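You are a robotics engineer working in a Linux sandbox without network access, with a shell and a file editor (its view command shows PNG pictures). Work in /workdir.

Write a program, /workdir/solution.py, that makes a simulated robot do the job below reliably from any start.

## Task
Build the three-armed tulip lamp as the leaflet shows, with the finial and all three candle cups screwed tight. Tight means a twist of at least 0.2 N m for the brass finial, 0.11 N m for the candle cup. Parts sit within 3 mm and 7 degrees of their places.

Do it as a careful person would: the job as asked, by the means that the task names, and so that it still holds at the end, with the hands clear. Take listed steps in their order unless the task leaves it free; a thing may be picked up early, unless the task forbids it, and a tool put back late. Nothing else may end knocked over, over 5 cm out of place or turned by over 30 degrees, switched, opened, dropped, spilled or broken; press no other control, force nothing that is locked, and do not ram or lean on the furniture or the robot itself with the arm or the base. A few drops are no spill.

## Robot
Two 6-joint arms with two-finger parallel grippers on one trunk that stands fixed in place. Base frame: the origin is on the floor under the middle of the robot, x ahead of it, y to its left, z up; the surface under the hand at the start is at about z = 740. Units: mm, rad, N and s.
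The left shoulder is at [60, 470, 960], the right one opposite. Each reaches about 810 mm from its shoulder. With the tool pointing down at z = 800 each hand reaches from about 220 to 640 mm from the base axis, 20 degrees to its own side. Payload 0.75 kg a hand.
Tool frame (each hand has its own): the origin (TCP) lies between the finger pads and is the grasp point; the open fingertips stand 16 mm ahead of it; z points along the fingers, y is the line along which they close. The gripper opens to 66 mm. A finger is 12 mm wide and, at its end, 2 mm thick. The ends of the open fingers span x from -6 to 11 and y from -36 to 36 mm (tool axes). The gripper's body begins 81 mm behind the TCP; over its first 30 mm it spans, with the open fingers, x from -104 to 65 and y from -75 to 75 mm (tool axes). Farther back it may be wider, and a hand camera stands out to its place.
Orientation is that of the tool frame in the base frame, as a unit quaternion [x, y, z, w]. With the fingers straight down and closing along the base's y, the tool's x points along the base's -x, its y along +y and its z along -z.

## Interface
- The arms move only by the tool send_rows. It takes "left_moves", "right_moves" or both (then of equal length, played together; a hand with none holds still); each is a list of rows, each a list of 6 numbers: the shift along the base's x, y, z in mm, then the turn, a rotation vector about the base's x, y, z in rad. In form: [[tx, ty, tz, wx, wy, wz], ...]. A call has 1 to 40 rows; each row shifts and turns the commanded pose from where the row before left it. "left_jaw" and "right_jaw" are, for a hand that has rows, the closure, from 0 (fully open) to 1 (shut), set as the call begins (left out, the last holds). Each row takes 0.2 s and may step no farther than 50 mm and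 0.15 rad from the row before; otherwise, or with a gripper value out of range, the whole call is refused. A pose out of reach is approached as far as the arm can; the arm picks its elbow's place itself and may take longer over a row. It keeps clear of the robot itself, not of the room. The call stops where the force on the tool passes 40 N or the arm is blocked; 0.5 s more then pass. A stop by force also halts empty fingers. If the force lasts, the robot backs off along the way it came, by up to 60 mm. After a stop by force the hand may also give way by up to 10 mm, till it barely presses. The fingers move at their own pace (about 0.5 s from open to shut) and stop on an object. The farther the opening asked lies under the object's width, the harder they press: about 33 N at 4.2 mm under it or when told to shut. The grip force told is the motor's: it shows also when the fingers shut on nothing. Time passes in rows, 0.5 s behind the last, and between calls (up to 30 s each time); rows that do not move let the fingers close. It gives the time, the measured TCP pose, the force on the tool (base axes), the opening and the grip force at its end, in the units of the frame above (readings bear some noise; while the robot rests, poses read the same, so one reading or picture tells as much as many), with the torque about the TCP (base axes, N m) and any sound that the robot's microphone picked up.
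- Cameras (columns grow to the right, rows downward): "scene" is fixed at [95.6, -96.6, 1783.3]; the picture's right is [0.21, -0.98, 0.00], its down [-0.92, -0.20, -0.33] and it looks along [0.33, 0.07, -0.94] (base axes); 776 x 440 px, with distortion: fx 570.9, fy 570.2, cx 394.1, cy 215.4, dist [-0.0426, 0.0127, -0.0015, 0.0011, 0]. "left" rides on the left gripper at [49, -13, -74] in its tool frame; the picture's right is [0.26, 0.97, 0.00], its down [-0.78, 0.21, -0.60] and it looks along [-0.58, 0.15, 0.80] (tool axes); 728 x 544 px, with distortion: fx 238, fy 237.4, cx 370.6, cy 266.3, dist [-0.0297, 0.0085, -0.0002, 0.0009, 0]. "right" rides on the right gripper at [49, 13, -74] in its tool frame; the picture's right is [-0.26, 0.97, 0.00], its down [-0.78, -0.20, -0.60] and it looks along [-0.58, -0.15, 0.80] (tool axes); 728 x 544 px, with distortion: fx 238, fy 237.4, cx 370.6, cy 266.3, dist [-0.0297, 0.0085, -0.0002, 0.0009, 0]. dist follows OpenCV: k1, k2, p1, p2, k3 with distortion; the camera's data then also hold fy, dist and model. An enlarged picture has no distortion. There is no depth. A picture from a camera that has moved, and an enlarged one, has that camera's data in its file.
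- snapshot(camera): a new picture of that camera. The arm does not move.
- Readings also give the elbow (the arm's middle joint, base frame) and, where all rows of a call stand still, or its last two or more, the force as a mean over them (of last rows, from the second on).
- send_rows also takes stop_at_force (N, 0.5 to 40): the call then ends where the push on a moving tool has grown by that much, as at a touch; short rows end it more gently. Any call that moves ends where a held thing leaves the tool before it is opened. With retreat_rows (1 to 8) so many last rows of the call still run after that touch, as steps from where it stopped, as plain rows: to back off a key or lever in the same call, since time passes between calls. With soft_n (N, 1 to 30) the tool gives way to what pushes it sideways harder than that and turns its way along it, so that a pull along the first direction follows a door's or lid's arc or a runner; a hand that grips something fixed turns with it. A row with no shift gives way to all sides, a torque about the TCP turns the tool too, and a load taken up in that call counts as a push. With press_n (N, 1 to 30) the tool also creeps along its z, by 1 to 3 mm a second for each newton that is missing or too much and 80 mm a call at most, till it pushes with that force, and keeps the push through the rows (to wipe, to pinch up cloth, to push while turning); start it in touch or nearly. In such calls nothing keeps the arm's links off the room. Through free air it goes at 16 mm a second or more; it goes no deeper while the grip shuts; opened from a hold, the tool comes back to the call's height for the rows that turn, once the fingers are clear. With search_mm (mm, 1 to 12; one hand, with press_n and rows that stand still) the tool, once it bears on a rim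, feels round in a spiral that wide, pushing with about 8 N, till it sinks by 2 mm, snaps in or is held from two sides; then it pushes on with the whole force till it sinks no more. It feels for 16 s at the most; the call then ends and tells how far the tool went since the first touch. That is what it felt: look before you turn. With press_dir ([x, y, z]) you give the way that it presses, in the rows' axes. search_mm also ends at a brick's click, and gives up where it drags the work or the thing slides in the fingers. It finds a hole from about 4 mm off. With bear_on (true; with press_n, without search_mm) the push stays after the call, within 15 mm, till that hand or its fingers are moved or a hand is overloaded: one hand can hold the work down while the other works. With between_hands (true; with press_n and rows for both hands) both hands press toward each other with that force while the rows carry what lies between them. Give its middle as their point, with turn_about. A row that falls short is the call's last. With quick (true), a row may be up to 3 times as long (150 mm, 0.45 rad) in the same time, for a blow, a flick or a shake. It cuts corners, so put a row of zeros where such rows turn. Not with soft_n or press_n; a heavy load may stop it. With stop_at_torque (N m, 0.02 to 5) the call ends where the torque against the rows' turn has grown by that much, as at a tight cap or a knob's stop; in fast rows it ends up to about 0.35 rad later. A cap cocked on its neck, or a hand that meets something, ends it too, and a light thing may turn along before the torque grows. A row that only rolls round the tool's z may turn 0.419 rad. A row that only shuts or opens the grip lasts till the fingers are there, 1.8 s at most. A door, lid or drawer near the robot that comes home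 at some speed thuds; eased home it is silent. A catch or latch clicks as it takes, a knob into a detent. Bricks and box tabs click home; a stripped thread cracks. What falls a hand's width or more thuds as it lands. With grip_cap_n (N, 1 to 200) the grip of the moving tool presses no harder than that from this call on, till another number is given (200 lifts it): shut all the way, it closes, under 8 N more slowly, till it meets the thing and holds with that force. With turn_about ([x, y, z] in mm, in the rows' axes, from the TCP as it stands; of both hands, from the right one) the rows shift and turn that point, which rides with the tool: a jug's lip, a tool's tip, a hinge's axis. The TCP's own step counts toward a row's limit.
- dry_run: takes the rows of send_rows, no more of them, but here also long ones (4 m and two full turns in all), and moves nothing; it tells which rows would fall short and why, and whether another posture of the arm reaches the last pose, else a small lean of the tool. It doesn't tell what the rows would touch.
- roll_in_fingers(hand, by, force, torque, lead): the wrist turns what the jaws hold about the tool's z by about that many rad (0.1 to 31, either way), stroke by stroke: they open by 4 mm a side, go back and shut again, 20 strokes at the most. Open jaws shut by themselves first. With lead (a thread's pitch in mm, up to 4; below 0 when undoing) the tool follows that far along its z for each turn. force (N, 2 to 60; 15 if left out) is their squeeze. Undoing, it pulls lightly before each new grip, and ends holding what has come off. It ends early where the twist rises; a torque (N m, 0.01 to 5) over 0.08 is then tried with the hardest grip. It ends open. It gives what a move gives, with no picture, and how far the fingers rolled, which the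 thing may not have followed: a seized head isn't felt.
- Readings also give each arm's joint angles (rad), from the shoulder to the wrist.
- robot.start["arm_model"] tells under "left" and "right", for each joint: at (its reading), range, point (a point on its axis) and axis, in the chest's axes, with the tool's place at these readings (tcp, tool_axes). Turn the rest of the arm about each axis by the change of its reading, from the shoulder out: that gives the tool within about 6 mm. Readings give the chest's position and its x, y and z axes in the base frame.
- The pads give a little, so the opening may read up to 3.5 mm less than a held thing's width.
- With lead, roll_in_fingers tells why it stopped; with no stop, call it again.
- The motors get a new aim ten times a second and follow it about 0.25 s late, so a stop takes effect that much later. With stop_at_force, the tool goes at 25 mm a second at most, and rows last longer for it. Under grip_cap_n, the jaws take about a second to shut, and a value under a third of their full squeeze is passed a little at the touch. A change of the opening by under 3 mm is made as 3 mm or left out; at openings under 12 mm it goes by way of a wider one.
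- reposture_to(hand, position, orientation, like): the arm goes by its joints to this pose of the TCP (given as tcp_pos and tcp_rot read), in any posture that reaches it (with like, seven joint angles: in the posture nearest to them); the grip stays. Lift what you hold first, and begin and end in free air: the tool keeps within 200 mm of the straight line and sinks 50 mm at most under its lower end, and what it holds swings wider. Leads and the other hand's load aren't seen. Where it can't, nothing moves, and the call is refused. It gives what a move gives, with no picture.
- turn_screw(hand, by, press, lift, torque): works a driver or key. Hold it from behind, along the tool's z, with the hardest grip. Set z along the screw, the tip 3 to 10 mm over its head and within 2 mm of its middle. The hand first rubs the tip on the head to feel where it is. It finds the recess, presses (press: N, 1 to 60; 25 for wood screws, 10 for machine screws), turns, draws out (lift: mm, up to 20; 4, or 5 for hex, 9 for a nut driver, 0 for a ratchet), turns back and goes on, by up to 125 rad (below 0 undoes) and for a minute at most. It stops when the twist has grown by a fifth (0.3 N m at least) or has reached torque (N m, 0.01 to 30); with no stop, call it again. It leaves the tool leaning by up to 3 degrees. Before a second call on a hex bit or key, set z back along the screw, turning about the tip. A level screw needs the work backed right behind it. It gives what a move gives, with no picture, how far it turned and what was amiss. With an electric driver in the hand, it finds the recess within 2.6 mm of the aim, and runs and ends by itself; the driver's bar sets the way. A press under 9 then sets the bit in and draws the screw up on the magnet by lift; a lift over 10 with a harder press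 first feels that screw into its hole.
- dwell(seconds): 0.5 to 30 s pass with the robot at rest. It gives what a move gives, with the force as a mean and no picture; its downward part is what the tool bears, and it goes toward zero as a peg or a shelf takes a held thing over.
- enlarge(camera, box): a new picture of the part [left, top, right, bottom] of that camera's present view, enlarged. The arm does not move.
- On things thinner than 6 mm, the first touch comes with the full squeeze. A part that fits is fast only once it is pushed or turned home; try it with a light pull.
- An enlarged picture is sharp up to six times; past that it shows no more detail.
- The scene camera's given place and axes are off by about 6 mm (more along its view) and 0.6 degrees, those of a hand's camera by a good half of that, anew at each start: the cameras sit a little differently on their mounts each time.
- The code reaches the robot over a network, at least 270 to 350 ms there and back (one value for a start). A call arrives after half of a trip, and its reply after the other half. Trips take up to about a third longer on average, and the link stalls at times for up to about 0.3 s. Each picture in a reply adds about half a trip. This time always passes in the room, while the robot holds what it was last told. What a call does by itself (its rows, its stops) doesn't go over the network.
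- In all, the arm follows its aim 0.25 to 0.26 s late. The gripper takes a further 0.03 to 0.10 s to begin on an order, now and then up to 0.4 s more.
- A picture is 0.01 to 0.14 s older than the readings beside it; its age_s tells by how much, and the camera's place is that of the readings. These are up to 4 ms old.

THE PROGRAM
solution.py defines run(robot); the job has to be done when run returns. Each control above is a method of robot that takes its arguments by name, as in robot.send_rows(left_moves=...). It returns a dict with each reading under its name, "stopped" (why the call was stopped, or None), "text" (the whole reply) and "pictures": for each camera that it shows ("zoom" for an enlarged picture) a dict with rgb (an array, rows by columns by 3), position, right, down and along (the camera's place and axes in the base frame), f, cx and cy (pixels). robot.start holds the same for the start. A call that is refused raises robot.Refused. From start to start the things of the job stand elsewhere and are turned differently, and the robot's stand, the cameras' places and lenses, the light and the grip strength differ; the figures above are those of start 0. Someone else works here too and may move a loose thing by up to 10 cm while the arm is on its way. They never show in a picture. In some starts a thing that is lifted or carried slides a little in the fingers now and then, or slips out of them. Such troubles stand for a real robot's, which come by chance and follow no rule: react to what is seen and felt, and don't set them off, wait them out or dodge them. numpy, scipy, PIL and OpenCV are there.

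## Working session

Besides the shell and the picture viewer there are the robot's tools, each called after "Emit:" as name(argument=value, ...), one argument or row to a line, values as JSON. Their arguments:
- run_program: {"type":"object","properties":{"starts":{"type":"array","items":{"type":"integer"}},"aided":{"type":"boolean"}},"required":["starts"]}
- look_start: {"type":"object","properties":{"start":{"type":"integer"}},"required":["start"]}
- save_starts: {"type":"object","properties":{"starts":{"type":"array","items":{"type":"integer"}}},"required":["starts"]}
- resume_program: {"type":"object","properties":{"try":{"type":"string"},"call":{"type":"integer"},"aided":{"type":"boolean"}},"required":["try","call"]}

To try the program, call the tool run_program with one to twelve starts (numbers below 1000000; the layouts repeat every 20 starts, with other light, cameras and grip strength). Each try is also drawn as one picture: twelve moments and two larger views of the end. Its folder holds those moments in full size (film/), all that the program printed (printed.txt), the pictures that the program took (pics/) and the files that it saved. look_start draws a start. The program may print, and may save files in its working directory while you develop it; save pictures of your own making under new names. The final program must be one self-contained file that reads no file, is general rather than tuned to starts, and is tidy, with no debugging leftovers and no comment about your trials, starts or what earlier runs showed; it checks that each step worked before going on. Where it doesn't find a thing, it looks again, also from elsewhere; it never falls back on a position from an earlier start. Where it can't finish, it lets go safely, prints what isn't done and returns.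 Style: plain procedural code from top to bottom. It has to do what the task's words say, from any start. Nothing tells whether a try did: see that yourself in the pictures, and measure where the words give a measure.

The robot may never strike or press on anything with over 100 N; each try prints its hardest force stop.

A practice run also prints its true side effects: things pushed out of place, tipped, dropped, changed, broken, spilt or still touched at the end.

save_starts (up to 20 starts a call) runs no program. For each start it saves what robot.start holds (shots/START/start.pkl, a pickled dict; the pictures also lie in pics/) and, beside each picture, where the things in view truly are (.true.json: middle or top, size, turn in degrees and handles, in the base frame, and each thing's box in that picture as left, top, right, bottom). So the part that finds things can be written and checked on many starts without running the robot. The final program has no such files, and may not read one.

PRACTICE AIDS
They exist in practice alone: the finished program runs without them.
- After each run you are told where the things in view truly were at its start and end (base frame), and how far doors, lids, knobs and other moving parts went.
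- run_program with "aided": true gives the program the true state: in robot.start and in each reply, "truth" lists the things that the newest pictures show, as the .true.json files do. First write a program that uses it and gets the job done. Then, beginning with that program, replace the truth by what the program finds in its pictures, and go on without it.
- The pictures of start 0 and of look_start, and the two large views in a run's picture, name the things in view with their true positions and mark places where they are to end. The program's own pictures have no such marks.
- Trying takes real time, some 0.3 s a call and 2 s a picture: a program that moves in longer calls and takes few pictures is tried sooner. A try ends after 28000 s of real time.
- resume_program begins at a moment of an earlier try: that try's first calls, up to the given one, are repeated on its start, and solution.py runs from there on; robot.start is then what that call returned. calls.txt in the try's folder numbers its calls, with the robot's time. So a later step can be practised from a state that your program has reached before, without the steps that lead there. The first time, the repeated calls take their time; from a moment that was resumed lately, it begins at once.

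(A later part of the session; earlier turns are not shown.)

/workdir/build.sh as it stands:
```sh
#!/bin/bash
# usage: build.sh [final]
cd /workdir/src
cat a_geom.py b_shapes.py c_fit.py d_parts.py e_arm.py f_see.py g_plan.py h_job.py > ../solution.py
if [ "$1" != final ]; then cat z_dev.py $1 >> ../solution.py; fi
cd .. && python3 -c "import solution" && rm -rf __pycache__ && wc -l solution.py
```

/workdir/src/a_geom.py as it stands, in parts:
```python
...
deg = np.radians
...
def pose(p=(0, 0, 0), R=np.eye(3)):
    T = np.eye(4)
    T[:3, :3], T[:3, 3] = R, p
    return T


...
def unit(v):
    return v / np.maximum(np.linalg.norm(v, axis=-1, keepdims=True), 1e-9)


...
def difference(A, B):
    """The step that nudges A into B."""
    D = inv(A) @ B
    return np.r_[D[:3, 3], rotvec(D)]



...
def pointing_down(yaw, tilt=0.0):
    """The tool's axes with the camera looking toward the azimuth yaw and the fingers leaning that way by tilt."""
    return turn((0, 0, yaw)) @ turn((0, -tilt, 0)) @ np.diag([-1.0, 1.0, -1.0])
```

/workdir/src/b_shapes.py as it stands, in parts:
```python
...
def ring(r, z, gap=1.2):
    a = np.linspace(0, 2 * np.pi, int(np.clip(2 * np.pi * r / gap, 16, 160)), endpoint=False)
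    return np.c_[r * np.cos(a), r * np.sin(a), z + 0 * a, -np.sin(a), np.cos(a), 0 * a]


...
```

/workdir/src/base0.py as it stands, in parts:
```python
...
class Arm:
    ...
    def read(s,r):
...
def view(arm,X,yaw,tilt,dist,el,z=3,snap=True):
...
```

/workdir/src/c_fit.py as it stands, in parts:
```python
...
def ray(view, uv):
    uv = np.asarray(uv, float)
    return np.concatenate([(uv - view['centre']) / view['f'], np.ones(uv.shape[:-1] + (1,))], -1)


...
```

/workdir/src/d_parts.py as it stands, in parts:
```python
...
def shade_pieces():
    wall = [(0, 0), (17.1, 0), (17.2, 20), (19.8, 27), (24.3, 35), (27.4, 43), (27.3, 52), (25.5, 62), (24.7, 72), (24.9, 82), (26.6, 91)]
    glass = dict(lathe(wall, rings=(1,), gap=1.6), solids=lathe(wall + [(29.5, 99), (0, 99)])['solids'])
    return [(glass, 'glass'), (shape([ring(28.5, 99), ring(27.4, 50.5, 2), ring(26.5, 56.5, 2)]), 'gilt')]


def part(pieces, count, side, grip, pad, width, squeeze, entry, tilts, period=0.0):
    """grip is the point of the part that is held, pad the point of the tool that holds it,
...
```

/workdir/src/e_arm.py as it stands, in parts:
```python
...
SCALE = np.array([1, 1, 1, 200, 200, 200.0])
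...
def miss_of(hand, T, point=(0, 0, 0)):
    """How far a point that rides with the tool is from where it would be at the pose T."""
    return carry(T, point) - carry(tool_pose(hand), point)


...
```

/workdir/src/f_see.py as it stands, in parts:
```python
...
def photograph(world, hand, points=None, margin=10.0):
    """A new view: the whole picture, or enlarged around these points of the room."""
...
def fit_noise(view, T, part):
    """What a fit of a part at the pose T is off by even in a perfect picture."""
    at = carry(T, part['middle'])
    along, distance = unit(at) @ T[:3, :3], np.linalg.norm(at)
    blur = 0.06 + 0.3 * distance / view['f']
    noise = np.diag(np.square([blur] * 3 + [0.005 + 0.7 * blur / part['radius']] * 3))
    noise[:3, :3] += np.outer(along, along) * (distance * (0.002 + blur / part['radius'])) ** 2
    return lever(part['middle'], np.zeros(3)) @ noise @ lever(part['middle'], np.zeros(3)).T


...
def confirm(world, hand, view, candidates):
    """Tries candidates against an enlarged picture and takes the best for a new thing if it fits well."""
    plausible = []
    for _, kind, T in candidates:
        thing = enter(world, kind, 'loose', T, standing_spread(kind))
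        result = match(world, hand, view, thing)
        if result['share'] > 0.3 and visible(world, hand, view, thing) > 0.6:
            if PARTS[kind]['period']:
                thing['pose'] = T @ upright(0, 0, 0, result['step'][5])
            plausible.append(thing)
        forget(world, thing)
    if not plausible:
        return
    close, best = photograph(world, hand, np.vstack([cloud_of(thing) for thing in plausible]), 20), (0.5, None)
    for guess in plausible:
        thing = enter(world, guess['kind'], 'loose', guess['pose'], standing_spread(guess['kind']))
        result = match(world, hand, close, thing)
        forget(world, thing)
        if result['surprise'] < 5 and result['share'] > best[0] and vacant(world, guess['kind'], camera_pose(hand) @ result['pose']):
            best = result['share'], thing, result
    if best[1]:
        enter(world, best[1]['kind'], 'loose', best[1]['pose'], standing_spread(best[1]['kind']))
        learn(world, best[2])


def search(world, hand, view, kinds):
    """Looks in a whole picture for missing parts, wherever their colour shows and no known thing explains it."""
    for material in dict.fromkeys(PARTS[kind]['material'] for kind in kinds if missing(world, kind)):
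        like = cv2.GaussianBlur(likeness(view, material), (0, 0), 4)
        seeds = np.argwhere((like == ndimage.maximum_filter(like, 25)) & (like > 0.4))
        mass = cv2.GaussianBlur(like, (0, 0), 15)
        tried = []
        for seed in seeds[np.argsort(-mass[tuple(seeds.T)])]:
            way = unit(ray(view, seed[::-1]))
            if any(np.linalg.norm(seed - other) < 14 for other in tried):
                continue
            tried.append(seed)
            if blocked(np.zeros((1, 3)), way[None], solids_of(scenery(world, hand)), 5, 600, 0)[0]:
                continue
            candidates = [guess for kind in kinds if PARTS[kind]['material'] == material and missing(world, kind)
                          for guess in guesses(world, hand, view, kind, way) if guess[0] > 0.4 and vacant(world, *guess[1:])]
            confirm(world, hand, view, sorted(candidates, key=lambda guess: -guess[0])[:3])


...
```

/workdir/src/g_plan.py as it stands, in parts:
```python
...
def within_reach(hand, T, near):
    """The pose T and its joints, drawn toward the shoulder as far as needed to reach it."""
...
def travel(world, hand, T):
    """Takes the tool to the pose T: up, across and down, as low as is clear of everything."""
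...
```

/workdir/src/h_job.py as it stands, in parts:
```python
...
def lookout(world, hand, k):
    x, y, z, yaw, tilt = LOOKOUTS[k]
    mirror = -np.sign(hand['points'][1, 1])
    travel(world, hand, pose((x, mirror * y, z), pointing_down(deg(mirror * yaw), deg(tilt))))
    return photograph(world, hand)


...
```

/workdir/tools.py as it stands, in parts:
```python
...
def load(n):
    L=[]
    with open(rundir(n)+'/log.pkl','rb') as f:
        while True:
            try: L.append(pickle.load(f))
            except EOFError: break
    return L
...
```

```bash
cd /workdir && python3 - <<'E'
def sub(fn,a,b):
    s=open('src/'+fn).read(); assert s.count(a)==1,(fn,a,s.count(a)); open('src/'+fn,'w').write(s.replace(a,b))
sub('d_parts.py',"[(0, 0), (17.1, 0), (17.2, 20), (19.8, 27), (24.3, 35), (27.4, 43), (27.3, 52), (25.5, 62), (24.7, 72), (24.9, 82), (26.6, 91)]",
 "[(0, 0), (17.5, 0), (17.5, 20), (19.8, 27), (24.3, 35), (27.4, 43), (27.5, 52), (25.8, 62), (24.8, 72), (25, 82), (26.6, 91)]")
sub('d_parts.py',"ring(28.5, 99), ring(27.4, 50.5, 2), ring(26.5, 56.5, 2)","ring(28.7, 99.2), ring(27.75, 49.6, 3), ring(27.35, 55.5, 3)")
sub('f_see.py',"""    blur = 0.06 + 0.3 * distance / view['f']
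""","""    pixel = distance / view['f']
    blur = 0.06 + 0.3 * pixel
""")
sub('f_see.py',"(distance * (0.002 + blur / part['radius'])) ** 2","(distance * (0.002 + (0.02 + 0.9 * pixel) / part['radius'])) ** 2")
sub('f_see.py',"20), (0.5, None)","20), (0.43, None)")
sub('f_see.py',"""        tried = []
        for seed in seeds[np.argsort(-mass[tuple(seeds.T)])]:
            way = unit(ray(view, seed[::-1]))
            if any(np.linalg.norm(seed - other) < 14 for other in tried):
                continue
            tried.append(seed)
""","""        used, tried = [], []
        for seed in seeds[np.argsort(-mass[tuple(seeds.T)])]:
            way = unit(ray(view, seed[::-1]))
            if any(np.linalg.norm(seed - other) < 14 for other in used):
                continue
            used.append(seed)
""")
sub('f_see.py',"""            confirm(world, hand, view, sorted(candidates, key=lambda guess: -guess[0])[:3])
""","""            candidates = [(score, kind, T) for score, kind, T in sorted(candidates, key=lambda guess: -guess[0])[:3]
                          if not any(kind == k and np.linalg.norm(difference(T, at) * SCALE / (1, 1, 1, 1, 1, 4)) < 8 for _, k, at in tried)]
            tried += candidates
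            confirm(world, hand, view, candidates)
""")
sub('h_job.py',"""    travel(world, hand, pose((x, mirror * y, z), pointing_down(deg(mirror * yaw), deg(tilt))))
    return photograph(world, hand)""","""    T = pose((x, mirror * y, z), pointing_down(deg(mirror * yaw), deg(tilt)))
    if np.linalg.norm(miss_of(hand, T)) > 15:
        travel(world, hand, within_reach(hand, T, None)[0])
    return photograph(world, hand)""")
E
./build.sh
```

```text
1546 solution.py
```

Emit:
run_program(
  starts=[0,3],
)

```text
start 0: the program ran to its end; ended at 177 s after 82 calls; force stops 1, the hardest at 40 N; side effects: laleh foot is still touched; picture: runs/013_start0/film.png
truly, at the start (base frame, mm): lamp foot middle [390.0, -103.0, 806.0], turned -58.0 degrees; turquoise bead middle [220.0, -253.0, 754.0], turned -97.0 degrees; lamp hub middle [286.0, -383.0, 756.0], turned -64.0 degrees; lamp arm middle [260.0, 165.0, 782.0], turned -90.0 degrees; drip pan middle [450.0, 63.0, 746.0], turned -98.0 degrees; short candle middle [530.0, 240.0, 780.0], turned -90.0 degrees; tulip shade middle [609.0, -256.0, 790.0], turned -112.0 degrees; lamp arm middle [315.0, 165.0, 782.0], turned -90.0 degrees; drip pan middle [434.0, 165.0, 746.0], turned -91.0 degrees; short candle middle [530.0, 180.0, 780.0], turned -90.0 degrees; tulip shade middle [484.0, -261.0, 790.0], turned -59.0 degrees; lamp arm middle [370.0, 165.0, 782.0], turned -90.0 degrees; drip pan middle [437.0, 309.0, 746.0], turned -114.0 degrees; short candle middle [530.0, 120.0, 780.0], turned -90.0 degrees; tulip shade middle [496.0, -455.0, 790.0], turned -88.0 degrees; brass finial middle [266.0, -463.0, 764.0], turned -77.0 degrees
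truly, at the end (base frame, mm): lamp foot middle [389.0, -104.0, 806.0], turned -58.0 degrees; turquoise bead middle [220.0, -253.0, 754.0], turned -97.0 degrees; lamp arm middle [260.0, 165.0, 782.0], turned -90.0 degrees; drip pan middle [450.0, 63.0, 746.0], turned -98.0 degrees; short candle middle [530.0, 240.0, 780.0], turned -90.0 degrees; tulip shade middle [609.0, -256.0, 790.0], turned -112.0 degrees; lamp arm middle [315.0, 165.0, 782.0], turned -90.0 degrees; drip pan middle [434.0, 165.0, 746.0], turned -91.0 degrees; short candle middle [530.0, 180.0, 780.0], turned -90.0 degrees; tulip shade middle [484.0, -261.0, 790.0], turned -59.0 degrees; lamp arm middle [370.0, 165.0, 782.0], turned -90.0 degrees; drip pan middle [437.0, 309.0, 746.0], turned -114.0 degrees; short candle middle [530.0, 120.0, 780.0], turned -90.0 degrees; tulip shade middle [496.0, -455.0, 790.0], turned -88.0 degrees; candle cup middle [388.0, -287.0, 759.0], turned -121.0 degrees; candle cup middle [504.0, -363.0, 759.0], turned -64.0 degrees
missing {} t 145.2 calls 64 cpu 52
missing {} t 177.3 calls 82 cpu 55
lution.py", line 723, in move
    follow(hand, straight(hand, hand['q'], T, end, pace), free)
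    ~~~~~~^^^^^^^^^^^^^^^^^^^^^^^^^^^^^^^^^^^^^^^^^^^^^^^^^^^^^
  File "solution.py", line 1526, in follow
    _follow(hand, path, free)
    ~~~~~~~^^^^^^^^^^^^^^^^^^
  File "solution.py", line 694, in follow
    send(hand, rows + [[0.0] * 6])
    ~~~~^^^^^^^^^^^^^^^^^^^^^^^^^^
  File "solution.py", line 670, in send
    raise Trouble(f"the {hand['side']} hand was stopped: {reply['stopped']}")
<run_path>.Trouble: the right hand was stopped: stopped in row 2 (right hand): the force on the tool passed its limit at 40 N (the readings are from after the stop); the commanded pose is now the measured one

start 3: the program ran to its end; ended at 184 s after 103 calls; force stops 1, the hardest at 40 N; side effects: laleh foot is still touched; picture: runs/013_start3/film.png
truly, at the start (base frame, mm): lamp foot middle [381.0, -58.0, 806.0], turned -75.0 degrees; turquoise bead middle [233.0, -209.0, 754.0], turned -115.0 degrees; lamp hub middle [260.0, -403.0, 756.0], turned -77.0 degrees; lamp arm middle [210.0, 165.0, 782.0], turned -90.0 degrees; drip pan middle [413.0, 111.0, 746.0], turned -85.0 degrees; short candle middle [480.0, 240.0, 780.0], turned -90.0 degrees; tulip shade middle [524.0, -257.0, 790.0], turned -114.0 degrees; lamp arm middle [265.0, 165.0, 782.0], turned -90.0 degrees; drip pan middle [414.0, 196.0, 746.0], turned -97.0 degrees; short candle middle [480.0, 180.0, 780.0], turned -90.0 degrees; tulip shade middle [557.0, -366.0, 790.0], turned -60.0 degrees; lamp arm middle [320.0, 165.0, 782.0], turned -90.0 degrees; drip pan middle [356.0, 311.0, 746.0], turned -97.0 degrees; short candle middle [480.0, 120.0, 780.0], turned -90.0 degrees; tulip shade middle [441.0, -461.0, 790.0], turned -90.0 degrees; brass finial middle [211.0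, -473.0, 764.0], turned -98.0 degrees
truly, at the end (base frame, mm): lamp foot middle [379.0, -60.0, 806.0], turned -75.0 degrees; turquoise bead middle [233.0, -209.0, 754.0], turned -115.0 degrees; lamp hub middle [260.0, -403.0, 756.0], turned -77.0 degrees; lamp arm middle [210.0, 165.0, 782.0], turned -90.0 degrees; drip pan middle [413.0, 111.0, 746.0], turned -85.0 degrees; short candle middle [480.0, 240.0, 780.0], turned -90.0 degrees; tulip shade middle [524.0, -257.0, 790.0], turned -114.0 degrees; lamp arm middle [265.0, 165.0, 782.0], turned -90.0 degrees; drip pan middle [414.0, 196.0, 746.0], turned -97.0 degrees; short candle middle [480.0, 180.0, 780.0], turned -90.0 degrees; tulip shade middle [557.0, -366.0, 790.0], turned -60.0 degrees; lamp arm middle [320.0, 165.0, 782.0], turned -90.0 degrees; drip pan middle [356.0, 311.0, 746.0], turned -97.0 degrees; tulip shade middle [441.0, -461.0, 790.0], turned -90.0 degrees; brass finial middle [211.0, -473.0, 764.0], turned -98.0 degrees; candle cup middle [274.0, -296.0, 759.0], turned -123.0 degrees
missing {} t 148.5 calls 82 cpu 61
missing {} t 183.4 calls 103 cpu 64
lution.py", line 723, in move
    follow(hand, straight(hand, hand['q'], T, end, pace), free)
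    ~~~~~~^^^^^^^^^^^^^^^^^^^^^^^^^^^^^^^^^^^^^^^^^^^^^^^^^^^^^
  File "solution.py", line 1526, in follow
    _follow(hand, path, free)
    ~~~~~~~^^^^^^^^^^^^^^^^^^
  File "solution.py", line 694, in follow
    send(hand, rows + [[0.0] * 6])
    ~~~~^^^^^^^^^^^^^^^^^^^^^^^^^^
  File "solution.py", line 670, in send
    raise Trouble(f"the {hand['side']} hand was stopped: {reply['stopped']}")
<run_path>.Trouble: the right hand was stopped: stopped in row 3 (right hand): the force on the tool passed its limit at 40 N (the readings are from after the stop); the commanded pose is now the measured one
```

```bash
cd /workdir && for s in 0 3; do grep -n -A70 "left error" runs/013_start$s/dev.txt | grep -v "^[0-9]*-  " | cut -c1-190 | head -56; done
```

```text
149:[64 145s] left error (-2 -1 9 -29 -21 -36) (-4.4 -2.4 2.6) (0.24 0.47 -0.19)(-0 -1 0) friction (1.05 1.13 1.31 1.08 1.27 0.67) mount (4.68 -0.24 -2.92)(-1 3 -2)
150-[64 145s] right error (10 5 -9 -11 -55 74) (-7.8 -9.1 -0.4) (-0.10 -0.12 0.18)(-1 -1 -0) friction (0.95 1.05 1.19 0.96 0.90 0.96) mount (1.06 4.00 0.17)(-0 0 6)
151-[64 145s] arm loose (259.9 165.1 781.9) z 776.0 yaw -89 lean 0.1
152-[64 145s] arm loose (315.2 165.7 781.7) z 776.0 yaw -89 lean 0.4
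153-[64 145s] arm loose (370.4 166.3 781.8) z 776.0 yaw -89 lean 0.2
154-[64 145s] pan loose (435.7 312.5 746.0) z 740.0 yaw 0 lean 0.0
155-[64 145s] pan loose (434.2 168.1 746.0) z 740.0 yaw -0 lean 0.0
156-[64 145s] pan loose (451.9 64.9 746.0) z 740.0 yaw -0 lean 0.0
157-[64 145s] candle loose (530.8 122.8 780.0) z 745.0 yaw 0 lean 0.1
158-[64 145s] candle loose (530.5 244.2 780.1) z 745.1 yaw -0 lean 0.2
159-[64 145s] candle loose (532.4 184.0 780.0) z 745.0 yaw -0 lean 0.1
160-[64 145s] foot loose (390.8 -111.1 806.0) z 740.0 yaw -0 lean 0.0
161-[64 145s] cup loose (391.1 -295.0 759.0) z 740.0 yaw 0 lean 0.0
162-[64 145s] cup loose (507.3 -369.5 759.0) z 740.0 yaw 0 lean 0.0
163-[64 145s] shade loose (486.2 -268.1 789.6) z 740.0 yaw -0 lean 0.0
164-[64 145s] bead loose (223.3 -262.3 754.0) z 740.0 yaw -0 lean 0.0
165-[64 145s] hub loose (284.6 -394.3 756.0) z 740.0 yaw 26 lean 0.0
166-[64 145s] finial loose (270.6 -472.7 763.7) z 740.0 yaw 0 lean 0.0
167-[64 145s] shade loose (500.9 -462.2 789.6) z 740.0 yaw -0 lean 0.0
168-[64 145s] cup loose (364.1 -484.8 759.0) z 740.0 yaw -0 lean 0.0
169-[64 145s] shade loose (611.1 -261.3 789.6) z 740.0 yaw 0 lean 0.0
170-[64 145s] site (275.00 -25.00 0.26)
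171-[65 149s] REPLY send_rows None {'left_mean force': [2.61, -0.92, -0.66], 'right_mean force': [-1.94, -0.43, 3.03]}
172-[66 155s]   move r 21 free (392.9 -108.9 908.0) miss (1.32 -1.00 0.09)(-0 4 -8) F (1 1 5)
173-[67 155s]    fit#133 67 foot review z1.0 sh0.67 n634 su1.2 (1.29 0.72 0.38)(3 -8 1)
174-[67 155s]    fit#134 67 shade review z1.0 sh0.56 n405 su0.6 (-1.18 0.48 0.90)(1 1 -2)
175-[67 155s]    fit#135 67 shade review z1.0 sh0.59 n390 su0.7 (-0.12 -0.54 -0.58)(-5 2 -0)
176-[68 155s]    fit#136 68 foot pick_up z2.8 sh0.66 n634 su1.2 (0.30 0.36 0.43)(2 -2 -0)
177-[69 158s]   move r 2 free (393.3 -108.8 894.0) miss (-0.77 0.61 0.59)(0 -2 5) F (-1 0 3)
178-[70 159s]   move r 1 free (393.3 -108.8 894.0) miss (-0.79 1.43 -0.33)(2 -1 3) F (6 5 -6)
179-[71 160s]   move r 1 free (393.3 -108.8 894.0) miss (-0.20 -0.44 1.45)(3 -2 -0) F (-12 -14 -2)
180-[72 163s]   move r 9 free (393.3 -108.8 834.0) miss (0.00 -0.94 -2.84)(-2 3 -1) F (2 3 6)
181-[73 165s]   move r 3 free (393.3 -108.8 822.0) miss (-0.15 -0.08 0.47)(-2 2 -1) F (2 2 6)
182-[74 167s] REPLY send_rows None {'left_mean force': [1.98, -0.73, -0.28], 'right_mean force': [1.94, 3.24, 6.41]}
183-[75 167s]    fit#137 75 foot check_grip z1.3 sh0.60 n500 su1.5 (1.01 0.51 0.59)(5 -11 0)
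184-[75 167s]    fit#138 75 foot check_grip z1.3 sh0.61 n499 su0.3 (1.02 0.56 0.65)(6 -11 0)
185-[76 170s]   move r 4 free (393.1 -108.5 830.5) miss (1.86 2.24 9.84)(11 -11 0) F (-1 -2 -18)
186-[77 171s]   move r 1 free (393.1 -108.5 830.5) miss (1.33 1.68 6.49)(17 -12 2) F (4 4 -18)
187-[78 172s]   move r 1 free (393.1 -108.5 830.5) miss (1.69 2.03 8.25)(13 -10 2) F (15 18 -17)
188-[79 173s]   move r 1 free (393.1 -108.5 830.5) miss (1.51 0.85 6.71)(8 -13 -7) F (1 3 -23)
189-[80 175s]   move r 1 free (393.1 -108.5 830.5) miss (1.32 1.51 7.86)(11 -6 -1) F (14 13 -24)
190-[81 176s]   move r 1 free (393.1 -108.5 830.5) miss (0.17 -0.72 4.79)(4 -5 2) F (16 18 -24)
191-[82 177s] REPLY send_rows stopped in row 2 (right hand): the force on the tool passed its limit at 40 N (the readings are from after the stop); the commanded pose is now the measured one
192:[82 177s] left error (-2 -1 9 -29 -21 -36) (-4.4 -2.4 2.6) (0.24 0.47 -0.19)(-0 -1 0) friction (1.05 1.13 1.31 1.08 1.27 0.67) mount (4.68 -0.24 -2.92)(-1 3 -2)
193-[82 177s] right error (9 7 -10 -11 -54 74) (-8.0 -9.2 0.0) (0.31 0.00 0.11)(0 1 -1) friction (0.80 1.68 1.08 0.56 0.80 0.67) mount (1.06 4.00 0.17)(-0 0 6)
194-[82 177s] arm loose (259.9 165.1 781.9) z 776.0 yaw -89 lean 0.1
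195-[82 177s] arm loose (315.2 165.7 781.7) z 776.0 yaw -89 lean 0.4
196-[82 177s] arm loose (370.4 166.3 781.8) z 776.0 yaw -89 lean 0.2
197-[82 177s] pan loose (435.7 312.5 746.0) z 740.0 yaw 0 lean 0.0
198-[82 177s] pan loose (434.2 168.1 746.0) z 740.0 yaw -0 lean 0.0
199-[82 177s] pan loose (451.9 64.9 746.0) z 740.0 yaw -0 lean 0.0
200-[82 177s] candle loose (530.8 122.8 780.0) z 745.0 yaw 0 lean 0.1
201-[82 177s] candle loose (530.5 244.2 780.1) z 745.1 yaw -0 lean 0.2
202-[82 177s] candle loose (532.4 184.0 780.0) z 745.0 yaw -0 lean 0.1
203-[82 177s] cup loose (391.1 -295.0 759.0) z 740.0 yaw 0 lean 0.0
204-[82 177s] cup loose (507.2 -369.6 759.0) z 740.0 yaw 0 lean 0.0
223:[82 148s] left error (1 3 4 22 -12 -9) (1.8 4.7 3.8) (-0.06 -0.26 0.12)(1 0 0) friction (0.87 1.06 1.27 1.02 1.13 0.95) mount (0.85 1.75 2.75)(-1 0 -4)
224-[82 148s] right error (-1 5 -6 -31 6 -32) (-6.5 3.0 0.0) (-0.45 0.09 -0.13)(0 -2 0) friction (0.75 0.99 0.93 1.04 0.89 0.56) mount (2.21 -2.11 -2.52)(-2 -1 -1)
225-[82 148s] arm loose (265.7 165.2 781.8) z 776.0 yaw -90 lean 0.2
226-[82 148s] arm loose (320.7 164.6 781.9) z 776.0 yaw -91 lean 0.2
227-[82 148s] pan loose (357.7 311.2 746.0) z 740.0 yaw -0 lean 0.0
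228-[82 148s] pan loose (415.5 195.7 746.0) z 740.0 yaw 0 lean 0.0
229-[82 148s] pan loose (413.7 110.4 746.0) z 740.0 yaw 0 lean 0.0
230-[82 148s] candle loose (481.1 179.2 780.0) z 745.0 yaw 0 lean 0.2
231-[82 148s] candle loose (480.7 119.2 780.0) z 745.0 yaw 0 lean 0.1
232-[82 148s] candle loose (481.9 239.2 780.0) z 745.0 yaw 0 lean 0.1
233-[82 148s] arm loose (210.5 164.6 781.9) z 776.0 yaw -90 lean 0.2
234-[82 148s] cup loose (338.4 -337.8 759.0) z 740.0 yaw -0 lean 0.0
235-[82 148s] foot loose (379.2 -60.5 806.0) z 740.0 yaw -0 lean 0.0
236-[82 148s] shade loose (551.8 -370.3 789.6) z 740.0 yaw 0 lean 0.0
237-[82 148s] shade loose (519.9 -261.1 789.6) z 740.0 yaw 0 lean 0.0
238-[82 148s] bead loose (229.6 -209.7 754.0) z 740.0 yaw 0 lean 0.0
239-[82 148s] cup loose (269.3 -296.7 759.0) z 740.0 yaw 0 lean 0.0
240-[82 148s] hub loose (248.8 -404.5 756.0) z 740.0 yaw 13 lean 0.0
241-[82 148s] finial loose (205.0 -473.3 763.7) z 740.0 yaw -0 lean 0.0
242-[82 148s] cup loose (332.6 -516.4 759.0) z 740.0 yaw 0 lean 0.0
243-[82 148s] shade loose (434.7 -463.7 789.6) z 740.0 yaw 0 lean 0.0
244-[82 148s] site (275.00 -25.00 0.26)
245-[83 153s] REPLY send_rows None {'left_mean force': [-0.76, 0.4, 0.47], 'right_mean force': [1.33, 1.26, 5.79]}
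246-[84 159s]   move r 23 free (380.7 -57.9 908.0) miss (1.67 -1.14 0.31)(1 1 1) F (3 4 6)
247-[85 159s]    fit#209 85 foot review z1.0 sh0.66 n648 su1.5 (1.40 -0.00 -2.07)(-1 -10 1)
248-[85 159s]    fit#210 85 candle review z1.0 sh0.58 n162 su0.7 (2.21 0.19 -4.77)(-1 6 -1)
249-[85 159s]    fit#211 85 arm review z1.0 sh0.64 n284 su1.0 (-4.24 0.36 -2.67)(-5 6 -1)
250-[85 159s]    fit#212 85 arm review z1.0 sh0.58 n332 su0.8 (-3.42 -1.06 -1.81)(-6 4 1)
251-[86 159s]    fit#213 86 foot pick_up z2.9 sh0.73 n644 su1.5 (-0.12 -0.05 1.66)(0 -1 -0)
252-[87 162s]   move r 2 free (380.6 -56.0 894.0) miss (-0.31 -0.91 2.33)(3 4 1) F (-5 -6 2)
253-[88 163s]   move r 1 free (380.6 -56.0 894.0) miss (-0.83 0.78 1.72)(1 -2 2) F (11 15 -4)
254-[89 164s]   move r 1 free (380.6 -56.0 894.0) miss (-0.22 -0.94 -1.68)(-0 -0 2) F (9 10 -2)
255-[90 165s]   move r 1 free (380.6 -56.0 894.0) miss (-1.13 -0.54 -1.93)(-7 5 4) F (6 8 -4)
256-[91 166s]   move r 1 free (380.6 -56.0 894.0) miss (0.47 -0.05 -0.81)(-2 1 -1) F (-3 -4 2)
257-[92 169s]   move r 9 free (380.6 -56.0 834.0) miss (0.48 0.63 -0.19)(3 -1 3) F (1 0 4)
258-[93 171s]   move r 3 free (380.6 -56.0 822.0) miss (0.42 -0.16 -0.89)(0 -1 -5) F (2 5 5)
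259-[94 172s] REPLY send_rows None {'left_mean force': [-0.45, 0.43, -0.02], 'right_mean force': [-0.21, -0.67, 5.9]}
260-[95 172s]    fit#214 95 foot check_grip z1.3 sh0.66 n515 su1.6 (0.48 -0.05 -0.13)(7 -10 -0)
261-[95 172s]    fit#215 95 foot check_grip z1.3 sh0.66 n513 su0.5 (0.48 -0.04 -0.06)(9 -13 0)
262-[96 175s]   move r 4 free (380.8 -56.3 832.0) miss (1.76 2.02 9.90)(12 -6 -1) F (8 11 -14)
263-[97 176s]   move r 1 free (380.8 -56.3 832.0) miss (2.88 3.73 9.53)(19 -14 -2) F (4 5 -19)
264-[98 177s]   move r 1 free (380.8 -56.3 832.0) miss (1.55 2.45 7.70)(13 -12 5) F (4 5 -19)
265-[99 179s]   move r 1 free (380.8 -56.3 832.0) miss (0.01 0.07 4.79)(6 -5 1) F (-2 -2 -21)
266-[100 180s]   move r 1 free (380.8 -56.3 832.0) miss (0.52 -0.83 4.39)(6 -3 -4) F (19 23 -19)
267-[101 181s]   move r 1 free (380.8 -56.3 832.0) miss (0.39 1.23 5.61)(8 -8 1) F (20 26 -20)
268-[102 182s]   move r 1 free (380.8 -56.3 832.0) miss (0.30 1.09 5.54)(6 -8 1) F (15 20 -22)
269-[103 183s] REPLY send_rows stopped in row 3 (right hand): the force on the tool passed its limit at 40 N (the readings are from after the stop); the commanded pose is now the measured on
270:[103 183s] left error (4 4 2 22 -10 -9) (2.7 4.2 3.2) (-0.15 -0.21 0.15)(1 0 0) friction (0.87 1.06 1.27 1.02 1.13 0.95) mount (0.85 1.75 2.75)(-1 0 -4)
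271-[103 183s] right error (1 5 -7 -31 7 -32) (-5.7 3.7 -0.3) (-0.08 0.13 -0.16)(-1 -1 -0) friction (0.69 1.76 0.91 0.46 1.07 0.54) mount (2.21 -2.11 -2.52)(-2 -1 -1)
272-[103 183s] arm loose (265.3 164.3 781.6) z 775.9 yaw -91 lean 0.4
273-[103 183s] arm loose (320.3 163.5 781.8) z 776.0 yaw -91 lean 0.2
274-[103 183s] pan loose (357.8 309.9 746.0) z 740.0 yaw -0 lean 0.0
275-[103 183s] pan loose (415.1 194.3 746.0) z 740.0 yaw 0 lean 0.0
276-[103 183s] pan loose (412.9 109.1 746.0) z 740.0 yaw 0 lean 0.0
277-[103 183s] candle loose (480.4 177.5 780.0) z 745.0 yaw 0 lean 0.2
278-[103 183s] candle loose (479.8 117.6 779.9) z 744.9 yaw 0 lean 0.2
```

View /workdir/runs/013_start0/film.png

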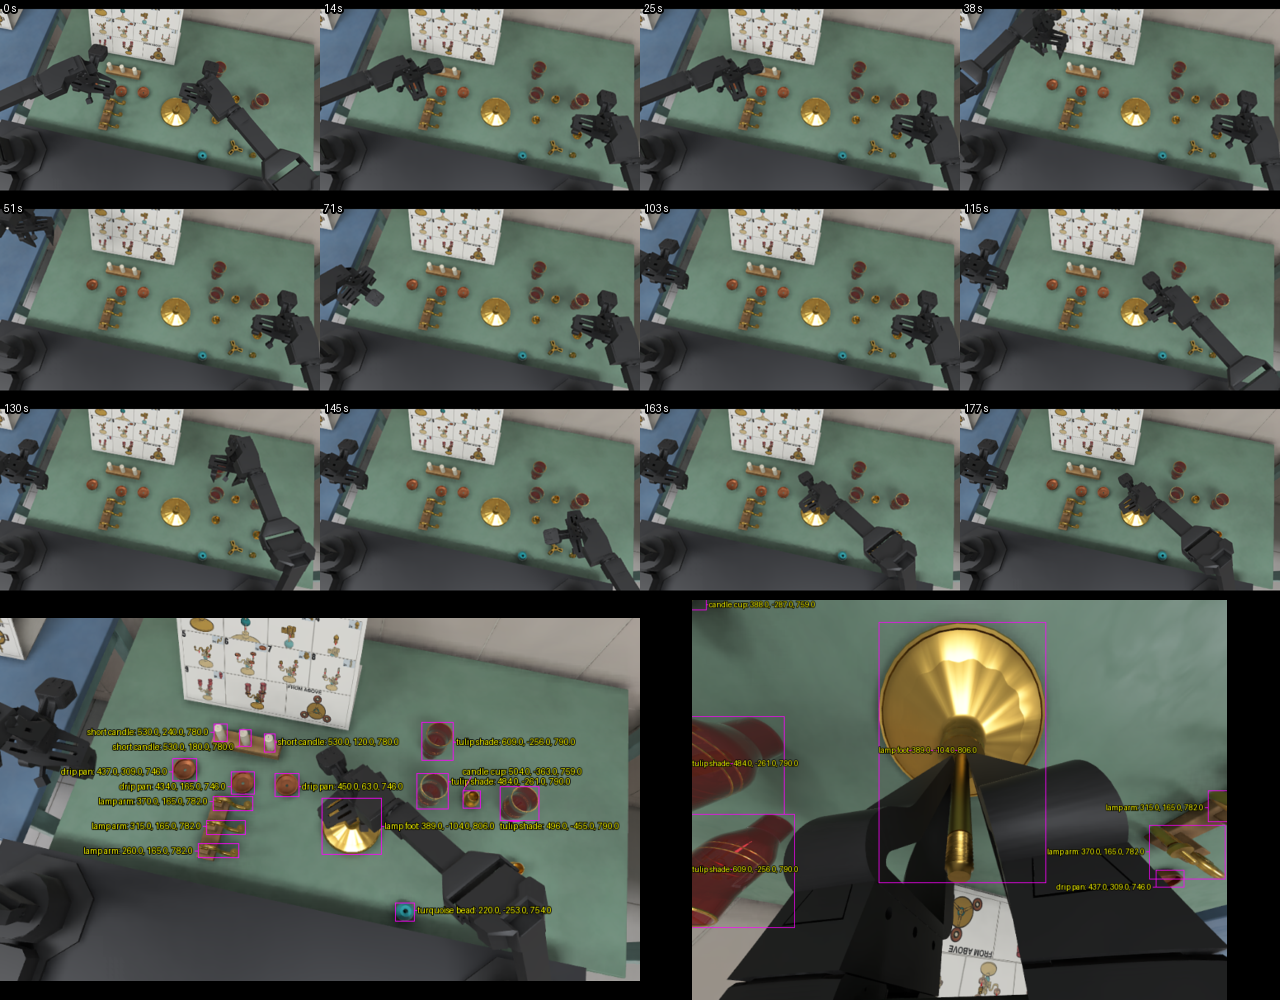

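```bash
cd /workdir && cat src/exp6.py src/exp7.py; cut -c1-220 runs/009_start0/printed.txt | grep -n -i -B2 -A14 foot | head -70; cut -c1-250 runs/010_start0/printed.txt | head -40
```

```text
def run(robot):
    robot=_Log(robot)
    L=Arm(robot,'left');A=Arm(robot,'right')
    d=np.radians;rng=np.random.default_rng(1)
    L.move([330,330,1000],down(0))
    def repos(A,P,R):
        r=robot.reposture_to(hand=A.side,position=[float(v) for v in P],orientation=[float(v) for v in Rot.from_matrix(R).as_quat()])
        A.read(r);A.Pc=np.array(P,float);A.Rc=R;A.qc=A.ik(A.Pc,R,A.q)
        robot.note('cmd',side=A.side,qc=A.qc.copy(),q=A.q.copy(),kind='repos')
    def jmove(A,qc,n=None,hold=0,kind='step'):
        P,R,_=A.fk(qc)
        if n is None: n=int(max(1,np.ceil(np.linalg.norm(P-A.Pc)/25),np.ceil(abs(qc-A.qc).max()/0.07)))
        poses=[A.fk(A.qc+(qc-A.qc)*i/n)[:2] for i in range(1,n+1)]
        poses+=[poses[-1]]*hold
        while poses:
            A.send(poses[:40]);poses=poses[40:]
        A.qc=qc.copy()
        robot.note('cmd',side=A.side,qc=qc.copy(),q=A.q.copy(),kind=kind)
    # small steps
    repos(A,[300,-40,960],down(d(40)))
    q0=A.qc.copy()
    for k in range(70):
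        amp=rng.choice([0.5,1,1.5,2.5])*DEAD
        jmove(A,q0+0.6*(A.qc-q0)+rng.uniform(-1,1,6)*amp*1.5,n=1,hold=int(rng.choice([0,0,1])))
        if k%7==6: jmove(A,A.qc,n=3,kind='hold')
    # postures
    T=np.array([330,-280,750.])
    for k in range(60):
        while True:
            a=rng.uniform(-0.1,1.15);r=rng.uniform(260,560)
            P=np.array([60+r*np.cos(a),-470+r*np.sin(a),rng.uniform(915,1010)])
            X=np.array([390,-103,780.]) if rng.random()<0.6 else T
            v=X-P;yaw=np.arctan2(v[1],v[0])+rng.uniform(-0.6,0.6)
            if np.linalg.norm(v[:2])<70: yaw=rng.uniform(-1.7,2.6)
            R=rv2m([0,0,yaw])@rv2m([rng.uniform(-.25,.25),0,0])@down(0,rng.choice([0,0,0.3,-0.15,0.5]))
            C=P+R@A.cam;ax=R@[-0.58,-0.15,0.8]
            q=A.ik(P,R,np.r_[a,0.3,1.5,0,1.3,a-yaw])
            ok=np.linalg.norm(A.fk(q)[0]-P)<0.5 and q[2]>0.75 and abs(q[5])<2.7 and abs(q[3])<0.9 and q[4]>0.5 and q[4]<2.05
            if ok and P[0]>250 and (X-C)@ax/np.linalg.norm(X-C)>0.9 and np.linalg.norm(X-C)<380:
                low=min(A.fk(A.qc+(q-A.qc)*t)[0][2] for t in np.linspace(0,1,12))
                if low>908: break
        pre=q+rng.choice([-1,1],6)*(2*DEAD+0.012)
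        if A.fk(pre)[0][2]<900: pre[1]=q[1]-0.045
        jmove(A,pre,kind='far');jmove(A,q,n=2,hold=1,kind='pose')
        A.snap()
    repos(A,[330,-230,980],down(0))
    A.e=np.zeros(6)
    view(A,[390,-103,806],d(50),d(45),230,d(8),1.9)
    view(A,[390,-103,790],d(50),d(30),190,d(25),1.9)
    p=A.snap();u=proj(p,[390,-103,860]);A.zoom(u[0],u[1],5)
    view(A,[496,-455,790],d(0),d(45),190,d(12),2.2)
    view(A,[496,-455,800],d(0),d(0),150,d(58),2)
    A.move([A.P[0],A.P[1],960],A.R);A.move([330,-330,1000],down(0))
    view(L,[260,165,782],d(0),d(30),130,d(35),2)
    view(L,[370,165,782],d(-10),d(25),130,d(35),2)
    L.move([L.P[0],L.P[1],960],L.R);L.goto([400,330,900],down(0))
    for w in (66,50,35,20,8):
        L.jaw(w);L.snap();L.zoom(370,266,2)
def run(robot):
    robot=_Log(robot)
    A=Arm(robot,'right');d=np.radians
    L=Arm(robot,'left');L.move([330,330,1000],down(0))
    robot.reposture_to(hand='right',position=[300.,-60.,960.],orientation=[float(v) for v in Rot.from_matrix(down(d(40))).as_quat()])
    def ramp(row,calls,rows=1):
        for i in range(calls): robot.send_rows(right_moves=[row]*rows)
    ramp([0,0,0,0,0,0.001],30);ramp([0,0,0,0,0,-0.001],20)
    ramp([0.3,0,0,0,0,0],25);ramp([0,0,-0.5,0,0,0],25)
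    ramp([0,0,0,0,0.0015,0],25)
    ramp([0,0,-0.5,0,0,0],10,6);ramp([0,0,3.0,0,0,0],10,2)
    ramp([0,0,0,0,0,0.03],12,1);ramp([0,0,0,0,0,0.0],8,1)
```

```bash
cd /workdir && grep -l "806" src/exp*.py; grep -n -i "foot" src/exp*.py | head; cat src/exp5.py | head -70; cut -c1-200 runs/008_start17/printed.txt | tail -50
```

```text
src/exp6.py
src/exp5.py:59:        if name in ('foot',): A.move([330,-sg*330,1000],down(0))
src/exp5.py:65:    job('foot',R,L,[429,-45,850],850,fix=False,look=-45,z=2.8,under=False)
def blob(p,X,rad):
    im=cv2.GaussianBlur(p['rgb'],(0,0),1).astype(float)
    r,g,b=im[...,0],im[...,1],im[...,2]
    m=((r>g*0.99)&(r>b*1.25)&(r>40))|((b>r*1.7)&(g>50))|(im.min(2)>150)
    u=proj(p,X);px=rad*p['f']/np.linalg.norm(np.array(X)-p['position'])
    n,lab,st,cen=cv2.connectedComponentsWithStats(m.astype(np.uint8))
    k=[i for i in range(1,n) if st[i,4]>px*px]
    i=min(k,key=lambda i:np.linalg.norm(cen[i]-u))
    c=cen[i]
    d=p['along']+p['right']*(c[0]-p['cx'])/p['f']+p['down']*(c[1]-p['cy'])/p['f']
    Y=p['position']+d*(X[2]-p['position'][2])/d[2]
    print('blob shift',np.round(Y-X,1))
    return Y
def run(robot):
    robot=_Log(robot)
    L=Arm(robot,'left');R=Arm(robot,'right')
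    d=np.radians
    L.move([330,330,1000],down(0))
    def job(name,A,B,X,zg,yaw=0,rad=12,fix=True,look=0,z=4,under=True):
        sg=1 if A is R else -1
        X=np.array(X,float)
        Rt=down(d(yaw))
        A.move([A.P[0],A.P[1],max(A.P[2],960)],A.R)
        A.move([X[0],X[1],960],Rt)
        A.goto([X[0],X[1],zg+45],Rt,n=2)
        p=A.snap()
        if fix: X=blob(p,X,rad)
        A.goto([X[0],X[1],zg+30],Rt,n=2)
        A.goto([X[0],X[1],zg],Rt,n=2,step=10)
        A.zoom(370,266,2)
        A.jaw(0);A.jaw(0);print(name,'width',A.width,A.r[A.side+'_grip_force'])
        A.zoom(370,266,2)
        G=A.P.copy()
        A.move(G+[0,0,40],Rt,step=8)
        A.move([G[0],G[1],1000],Rt)
        H=np.array([330,-sg*95,980.]);Rh=down(d(-sg*90))
        A.goto(H,Rh,n=1)
        print(name,'call',robot.n)
        A.zoom(370,266,2)
        Ro=down(d(-sg*90),d(40))
        C=H+[0,sg*215,look]
        B.goto(C-Ro@(B.cam*[1,0,1]),Ro,n=1)
        p=B.snap();u=proj(p,H+[0,0,look]);B.zoom(u[0],u[1],z)
        if name in ('hub','arm'):
            A.goto(H,down(0),n=1);B.zoom(u[0],u[1],z);A.goto(H,Rh,n=1)
        if under:
            Ru=rv2m([sg*d(45),0,0])@down(0)
            A.goto(H,down(0),n=1)
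            A.goto(H,Ru,n=1)
            u=proj(p,H+Ru@[0,0,-look]);B.zoom(u[0],u[1],z)
            A.goto(H,down(0),n=1)
        B.move([330,sg*330,1000],down(0))
        A.move([G[0],G[1],1000],Rt)
        A.goto(G+[0,0,35],Rt,n=3)
        A.goto(G+[0,0,1],Rt,n=1,step=6)
        A.jaw(66)
        A.move(G+[0,0,100],Rt)
        A.move([G[0],G[1],1000],Rt)
        if name in ('foot',): A.move([330,-sg*330,1000],down(0))
    job('finial',R,L,[228,-395,764],775,look=-10,z=6)
    job('hub',R,L,[331,-361,756],781,look=-20,z=6)
    job('bead',R,L,[403,-214,754],764,look=-10,z=6)
    job('cup',R,L,[358,-478,758],776,look=-12,z=6)
    job('shade',R,L,[493,-345,795],835,look=-45,z=3.5)
    job('foot',R,L,[429,-45,850],850,fix=False,look=-45,z=2.8,under=False)
    job('pan',L,R,[492,317,746],759,look=-12,z=6)
    job('candle',L,R,[530,240,795],808,look=-25,z=4,fix=False)
    job('arm',L,R,[260,180,790],795,yaw=-90,look=-12,z=4,fix=False)
short [ 428.8  -44.5 1000. ] [427.5 -48.4 944.6]
STOPPED stopped in row 2 (right hand): the force on the tool passed its limit at 40 N (the readings are from after the stop); the commanded pose is now the measured one
short [428.8 -44.5 883.3] [426.8 -51.9 886.9]
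right goto [8.5, 40.1, 22.7] [  2. -16.  -6.]
right goto [2.0] [ -2. -10. -10.]
left goto [4.8, 1.0] [ 0.  6. 12.]
blob shift [-3.6 -2.   0. ]
left goto [1.8, 1.3] [ 0. -2.  2.]
left goto [0.7, 0.9] [-4. -2.  0.]
pan width 52.4 32.8
left goto [4.3] [-57.   0.  -1.]
pan call 215
right goto [7.5] [  5. -26.  -3.]
left goto [3.7] [-12. -44.   0.]
left goto [8.0] [-12. -12.  -2.]
left goto [1.3] [-2.  4. 10.]
left goto [7.2, 1.3, 3.6] [-2.  2.  2.]
left goto [1.8] [ 6.  2. -6.]
left goto [2.7, 0.7] [-4. -4.  2.]
left goto [0.9, 1.2] [ 6. -2.  0.]
left goto [3.4, 2.3] [2. 0. 6.]
candle width 18.9 32.7
left goto [0.8] [-48.  -6.   3.]
candle call 248
right goto [6.0] [  4. -24.  -4.]
left goto [1.5] [ -2. -44.  -4.]
left goto [2.1] [-1. -5. -7.]
left goto [1.1] [2. 4. 8.]
left goto [6.3, 2.0, 3.0] [2. 4. 0.]
left goto [17.9] [18. 26. -2.]
left goto [2.6, 1.8] [ 3.  0. -1.]
left goto [1.0, 0.9] [-1.  1.  0.]
left goto [2.7, 2.8] [ 6. -3.  7.]
arm width 7.1 33.0
short [330.  95. 980.] [316.6 112.7 981.6]
left goto [22.3] [ -42.  -27. -715.]
arm call 281
right goto [7.7] [  9. -23. -10.]
short [330.  95. 980.] [316.8 111.6 982.1]
left goto [21.3] [  -60.    13. -2284.]
short [330.  95. 980.] [316.  111.  981.6]
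left goto [21.3] [ -45.  -25. -708.]
short [330.  95. 980.] [315.1 110.2 981.6]
left goto [21.3] [  -58.    25. -2276.]
short [330.  95. 980.] [313.9 108.1 981.3]
left goto [20.8] [ -457.  -856. -2145.]
short [330.  95. 980.] [313.5 107.6 981. ]
left goto [20.8] [  -48.    30. -2265.]
left goto [4.5, 0.9, 1.5] [ 6. -6.  6.]
left goto [7.6] [-0.  6. 11.]
```

```bash
cd /workdir && python3 - <<'E'
from tools import *
for run in ((13,0),(13,3)):
    L=load(run)
    for n,name,kw,r in L[-14:]:
        if name=='send_rows':
            m=np.array(kw['right_moves'])
            print(n,m.sum(0)[:3],r['right_tcp_pos'],r['right_ft_force'],r.get('right_mean force'),r['right_wrist_torque'],r['right_grip_width'],r['right_grip_force'],r['stopped'])
print(L[-1][3]['text'])
E
```

```text
69 [  4.   -2.3 -13.6] [395.2, -111.3, 894.8] [-0.8, 0.4, 3.2] None [-0.18, 0.06, 0.06] 27.9 0.0 None
70 [ 0.2  3.  22.7] [395.3, -112.1, 895.7] [6.4, 4.7, -5.7] None [0.27, -0.19, -0.03] 27.9 0.1 None
71 [ -1.2   1.4 -20.1] [394.7, -110.2, 894.0] [-12.0, -13.9, -1.7] None [0.21, -0.28, 0.04] 27.9 0.1 None
72 [  0.3  -2.2 -60.1] [394.6, -109.8, 838.3] [1.7, 2.7, 5.7] None [-0.29, 0.17, -0.04] 27.9 0.1 None
73 [  0.3  -1.1 -14.5] [394.7, -110.7, 823.1] [2.1, 2.5, 5.5] None [-0.29, 0.18, 0.0] 27.9 0.1 None
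74 [0. 0. 0.] [394.7, -110.6, 822.0] [2.2, 4.4, 6.5] [1.94, 3.24, 6.41] [-0.28, 0.18, 0.05] 7.7 33.1 None
76 [ 4.9  7.1 33.8] [392.5, -112.7, 822.3] [-0.7, -1.7, -17.6] None [0.28, -0.14, -0.05] 7.7 32.6 None
77 [0.9 2.3 8.3] [393.0, -112.1, 825.7] [3.8, 4.3, -18.2] None [-0.24, 0.24, 0.0] 7.7 33.2 None
78 [-0.9 -3.5 -1.3] [392.7, -112.4, 823.9] [15.3, 17.7, -17.3] None [-0.27, 0.26, -0.02] 7.7 32.8 None
79 [ 3.8  4.2 10. ] [392.9, -111.2, 825.4] [1.3, 2.8, -23.1] None [0.2, -0.23, -0.03] 7.7 33.3 None
80 [-3.2 -1.3 -0.8] [393.0, -112.1, 824.3] [13.7, 13.2, -23.9] None [0.28, -0.14, -0.01] 7.7 33.3 None
81 [4.7 2.5 9.2] [394.2, -109.8, 827.2] [16.2, 18.1, -24.1] None [-0.3, 0.2, 0.0] 7.7 32.9 None
82 [-2.  -3.3 -1.3] [393.0, -110.8, 822.8] [-1.3, -1.2, -7.1] None [-0.06, 0.01, 0.0] 7.7 33.3 stopped in row 2 (right hand): the force on the tool passed its limit at 40 N (the readings are from after the stop); the commanded pose is now the measured one
90 [ 1.3 -2.8 -3.2] [383.4, -56.1, 896.5] [6.3, 8.2, -4.1] None [0.21, -0.17, -0.05] 27.9 0.1 None
91 [ -3.7  -0.4 -24. ] [381.8, -56.6, 895.4] [-2.9, -4.2, 2.0] None [0.19, -0.11, -0.07] 27.9 0.1 None
92 [  1.   -1.  -62.3] [381.9, -57.5, 834.8] [1.0, 0.3, 3.9] None [-0.12, 0.22, 0.02] 27.9 0.0 None
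93 [  1.3   0.  -12.2] [382.1, -56.7, 823.6] [2.0, 4.9, 5.3] None [-0.29, 0.12, 0.01] 27.9 0.0 None
94 [0. 0. 0.] [382.2, -57.2, 822.4] [-1.4, -2.1, 7.0] [-0.21, -0.67, 5.9] [-0.12, 0.24, 0.02] 7.8 32.9 None
96 [ 3.5  5.1 36.5] [380.9, -59.1, 822.8] [8.4, 10.8, -14.5] None [0.22, -0.24, 0.04] 7.8 33.3 None
97 [1.9 0.9 8. ] [379.7, -60.7, 823.2] [4.4, 5.3, -19.2] None [0.12, -0.15, -0.02] 7.8 32.7 None
98 [2.5 3.2 6.1] [381.1, -59.5, 825.0] [4.4, 4.9, -18.7] None [-0.21, 0.24, 0.03] 7.8 33.1 None
99 [-0.6  2.5  4.7] [382.5, -57.2, 828.0] [-1.6, -2.4, -20.9] None [0.24, -0.27, -0.03] 7.8 32.4 None
100 [-1.8 -2.1  0.1] [382.0, -56.2, 828.4] [19.3, 22.7, -19.1] None [-0.14, 0.29, -0.07] 7.8 33.1 None
101 [ 1.6 -1.8  2.5] [382.2, -58.2, 827.1] [20.2, 25.9, -20.3] None [-0.18, 0.08, 0.07] 7.8 32.7 None
102 [-1.2  1.7  3.4] [382.2, -58.2, 827.2] [15.4, 20.1, -21.9] None [0.06, -0.12, -0.01] 7.8 33.1 None
103 [-106.4   34.1   -0.3] [380.0, -58.5, 823.7] [1.1, 1.0, -7.7] None [0.1, 0.05, -0.06] 7.8 33.3 stopped in row 3 (right hand): the force on the tool passed its limit at 40 N (the readings are from after the stop); the commanded pose is now the measured one
t: 183.4
left_tcp_pos: [311.1, 409.0, 998.2]
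left_tcp_rot: [-0.004, 1.0, 0.013, 0.001]
left_ft_force: [-0.4, 0.1, -0.5]
left_wrist_torque: [0.02, -0.02, -0.03]
left_grip_width: 66.0
left_grip_force: 0.0
left_joint angles: [0.258, -0.305, 0.0, 2.098, -0.026, 1.353, 0.272]
left_elbow: [28.0, 478.9, 1264.0]
right_tcp_pos: [380.0, -58.5, 823.7]
right_tcp_rot: [-0.482, 0.876, 0.011, -0.011]
right_ft_force: [1.1, 1.0, -7.7]
right_wrist_torque: [0.1, 0.05, -0.06]
right_grip_width: 7.8
right_grip_force: 33.3
right_joint angles: [0.899, 0.745, 0.0, 1.225, 0.031, 1.183, -0.122]
right_elbow: [214.1, -276.9, 1139.9]
right joints allow a turn about the tool's z of: [3.142, -2.793]
chest position: [0.1, 0.0, 960.1]
chest axes: [[1.0, 0.0, -0.0002], [0.0, 1.0, 0.0], [0.0002, 0.0, 1.0]]
stops so far: 1, the hardest at 40 N
stopped in row 3 (right hand): the force on the tool passed its limit at 40 N (the readings are from after the stop); the commanded pose is now the measured one
```

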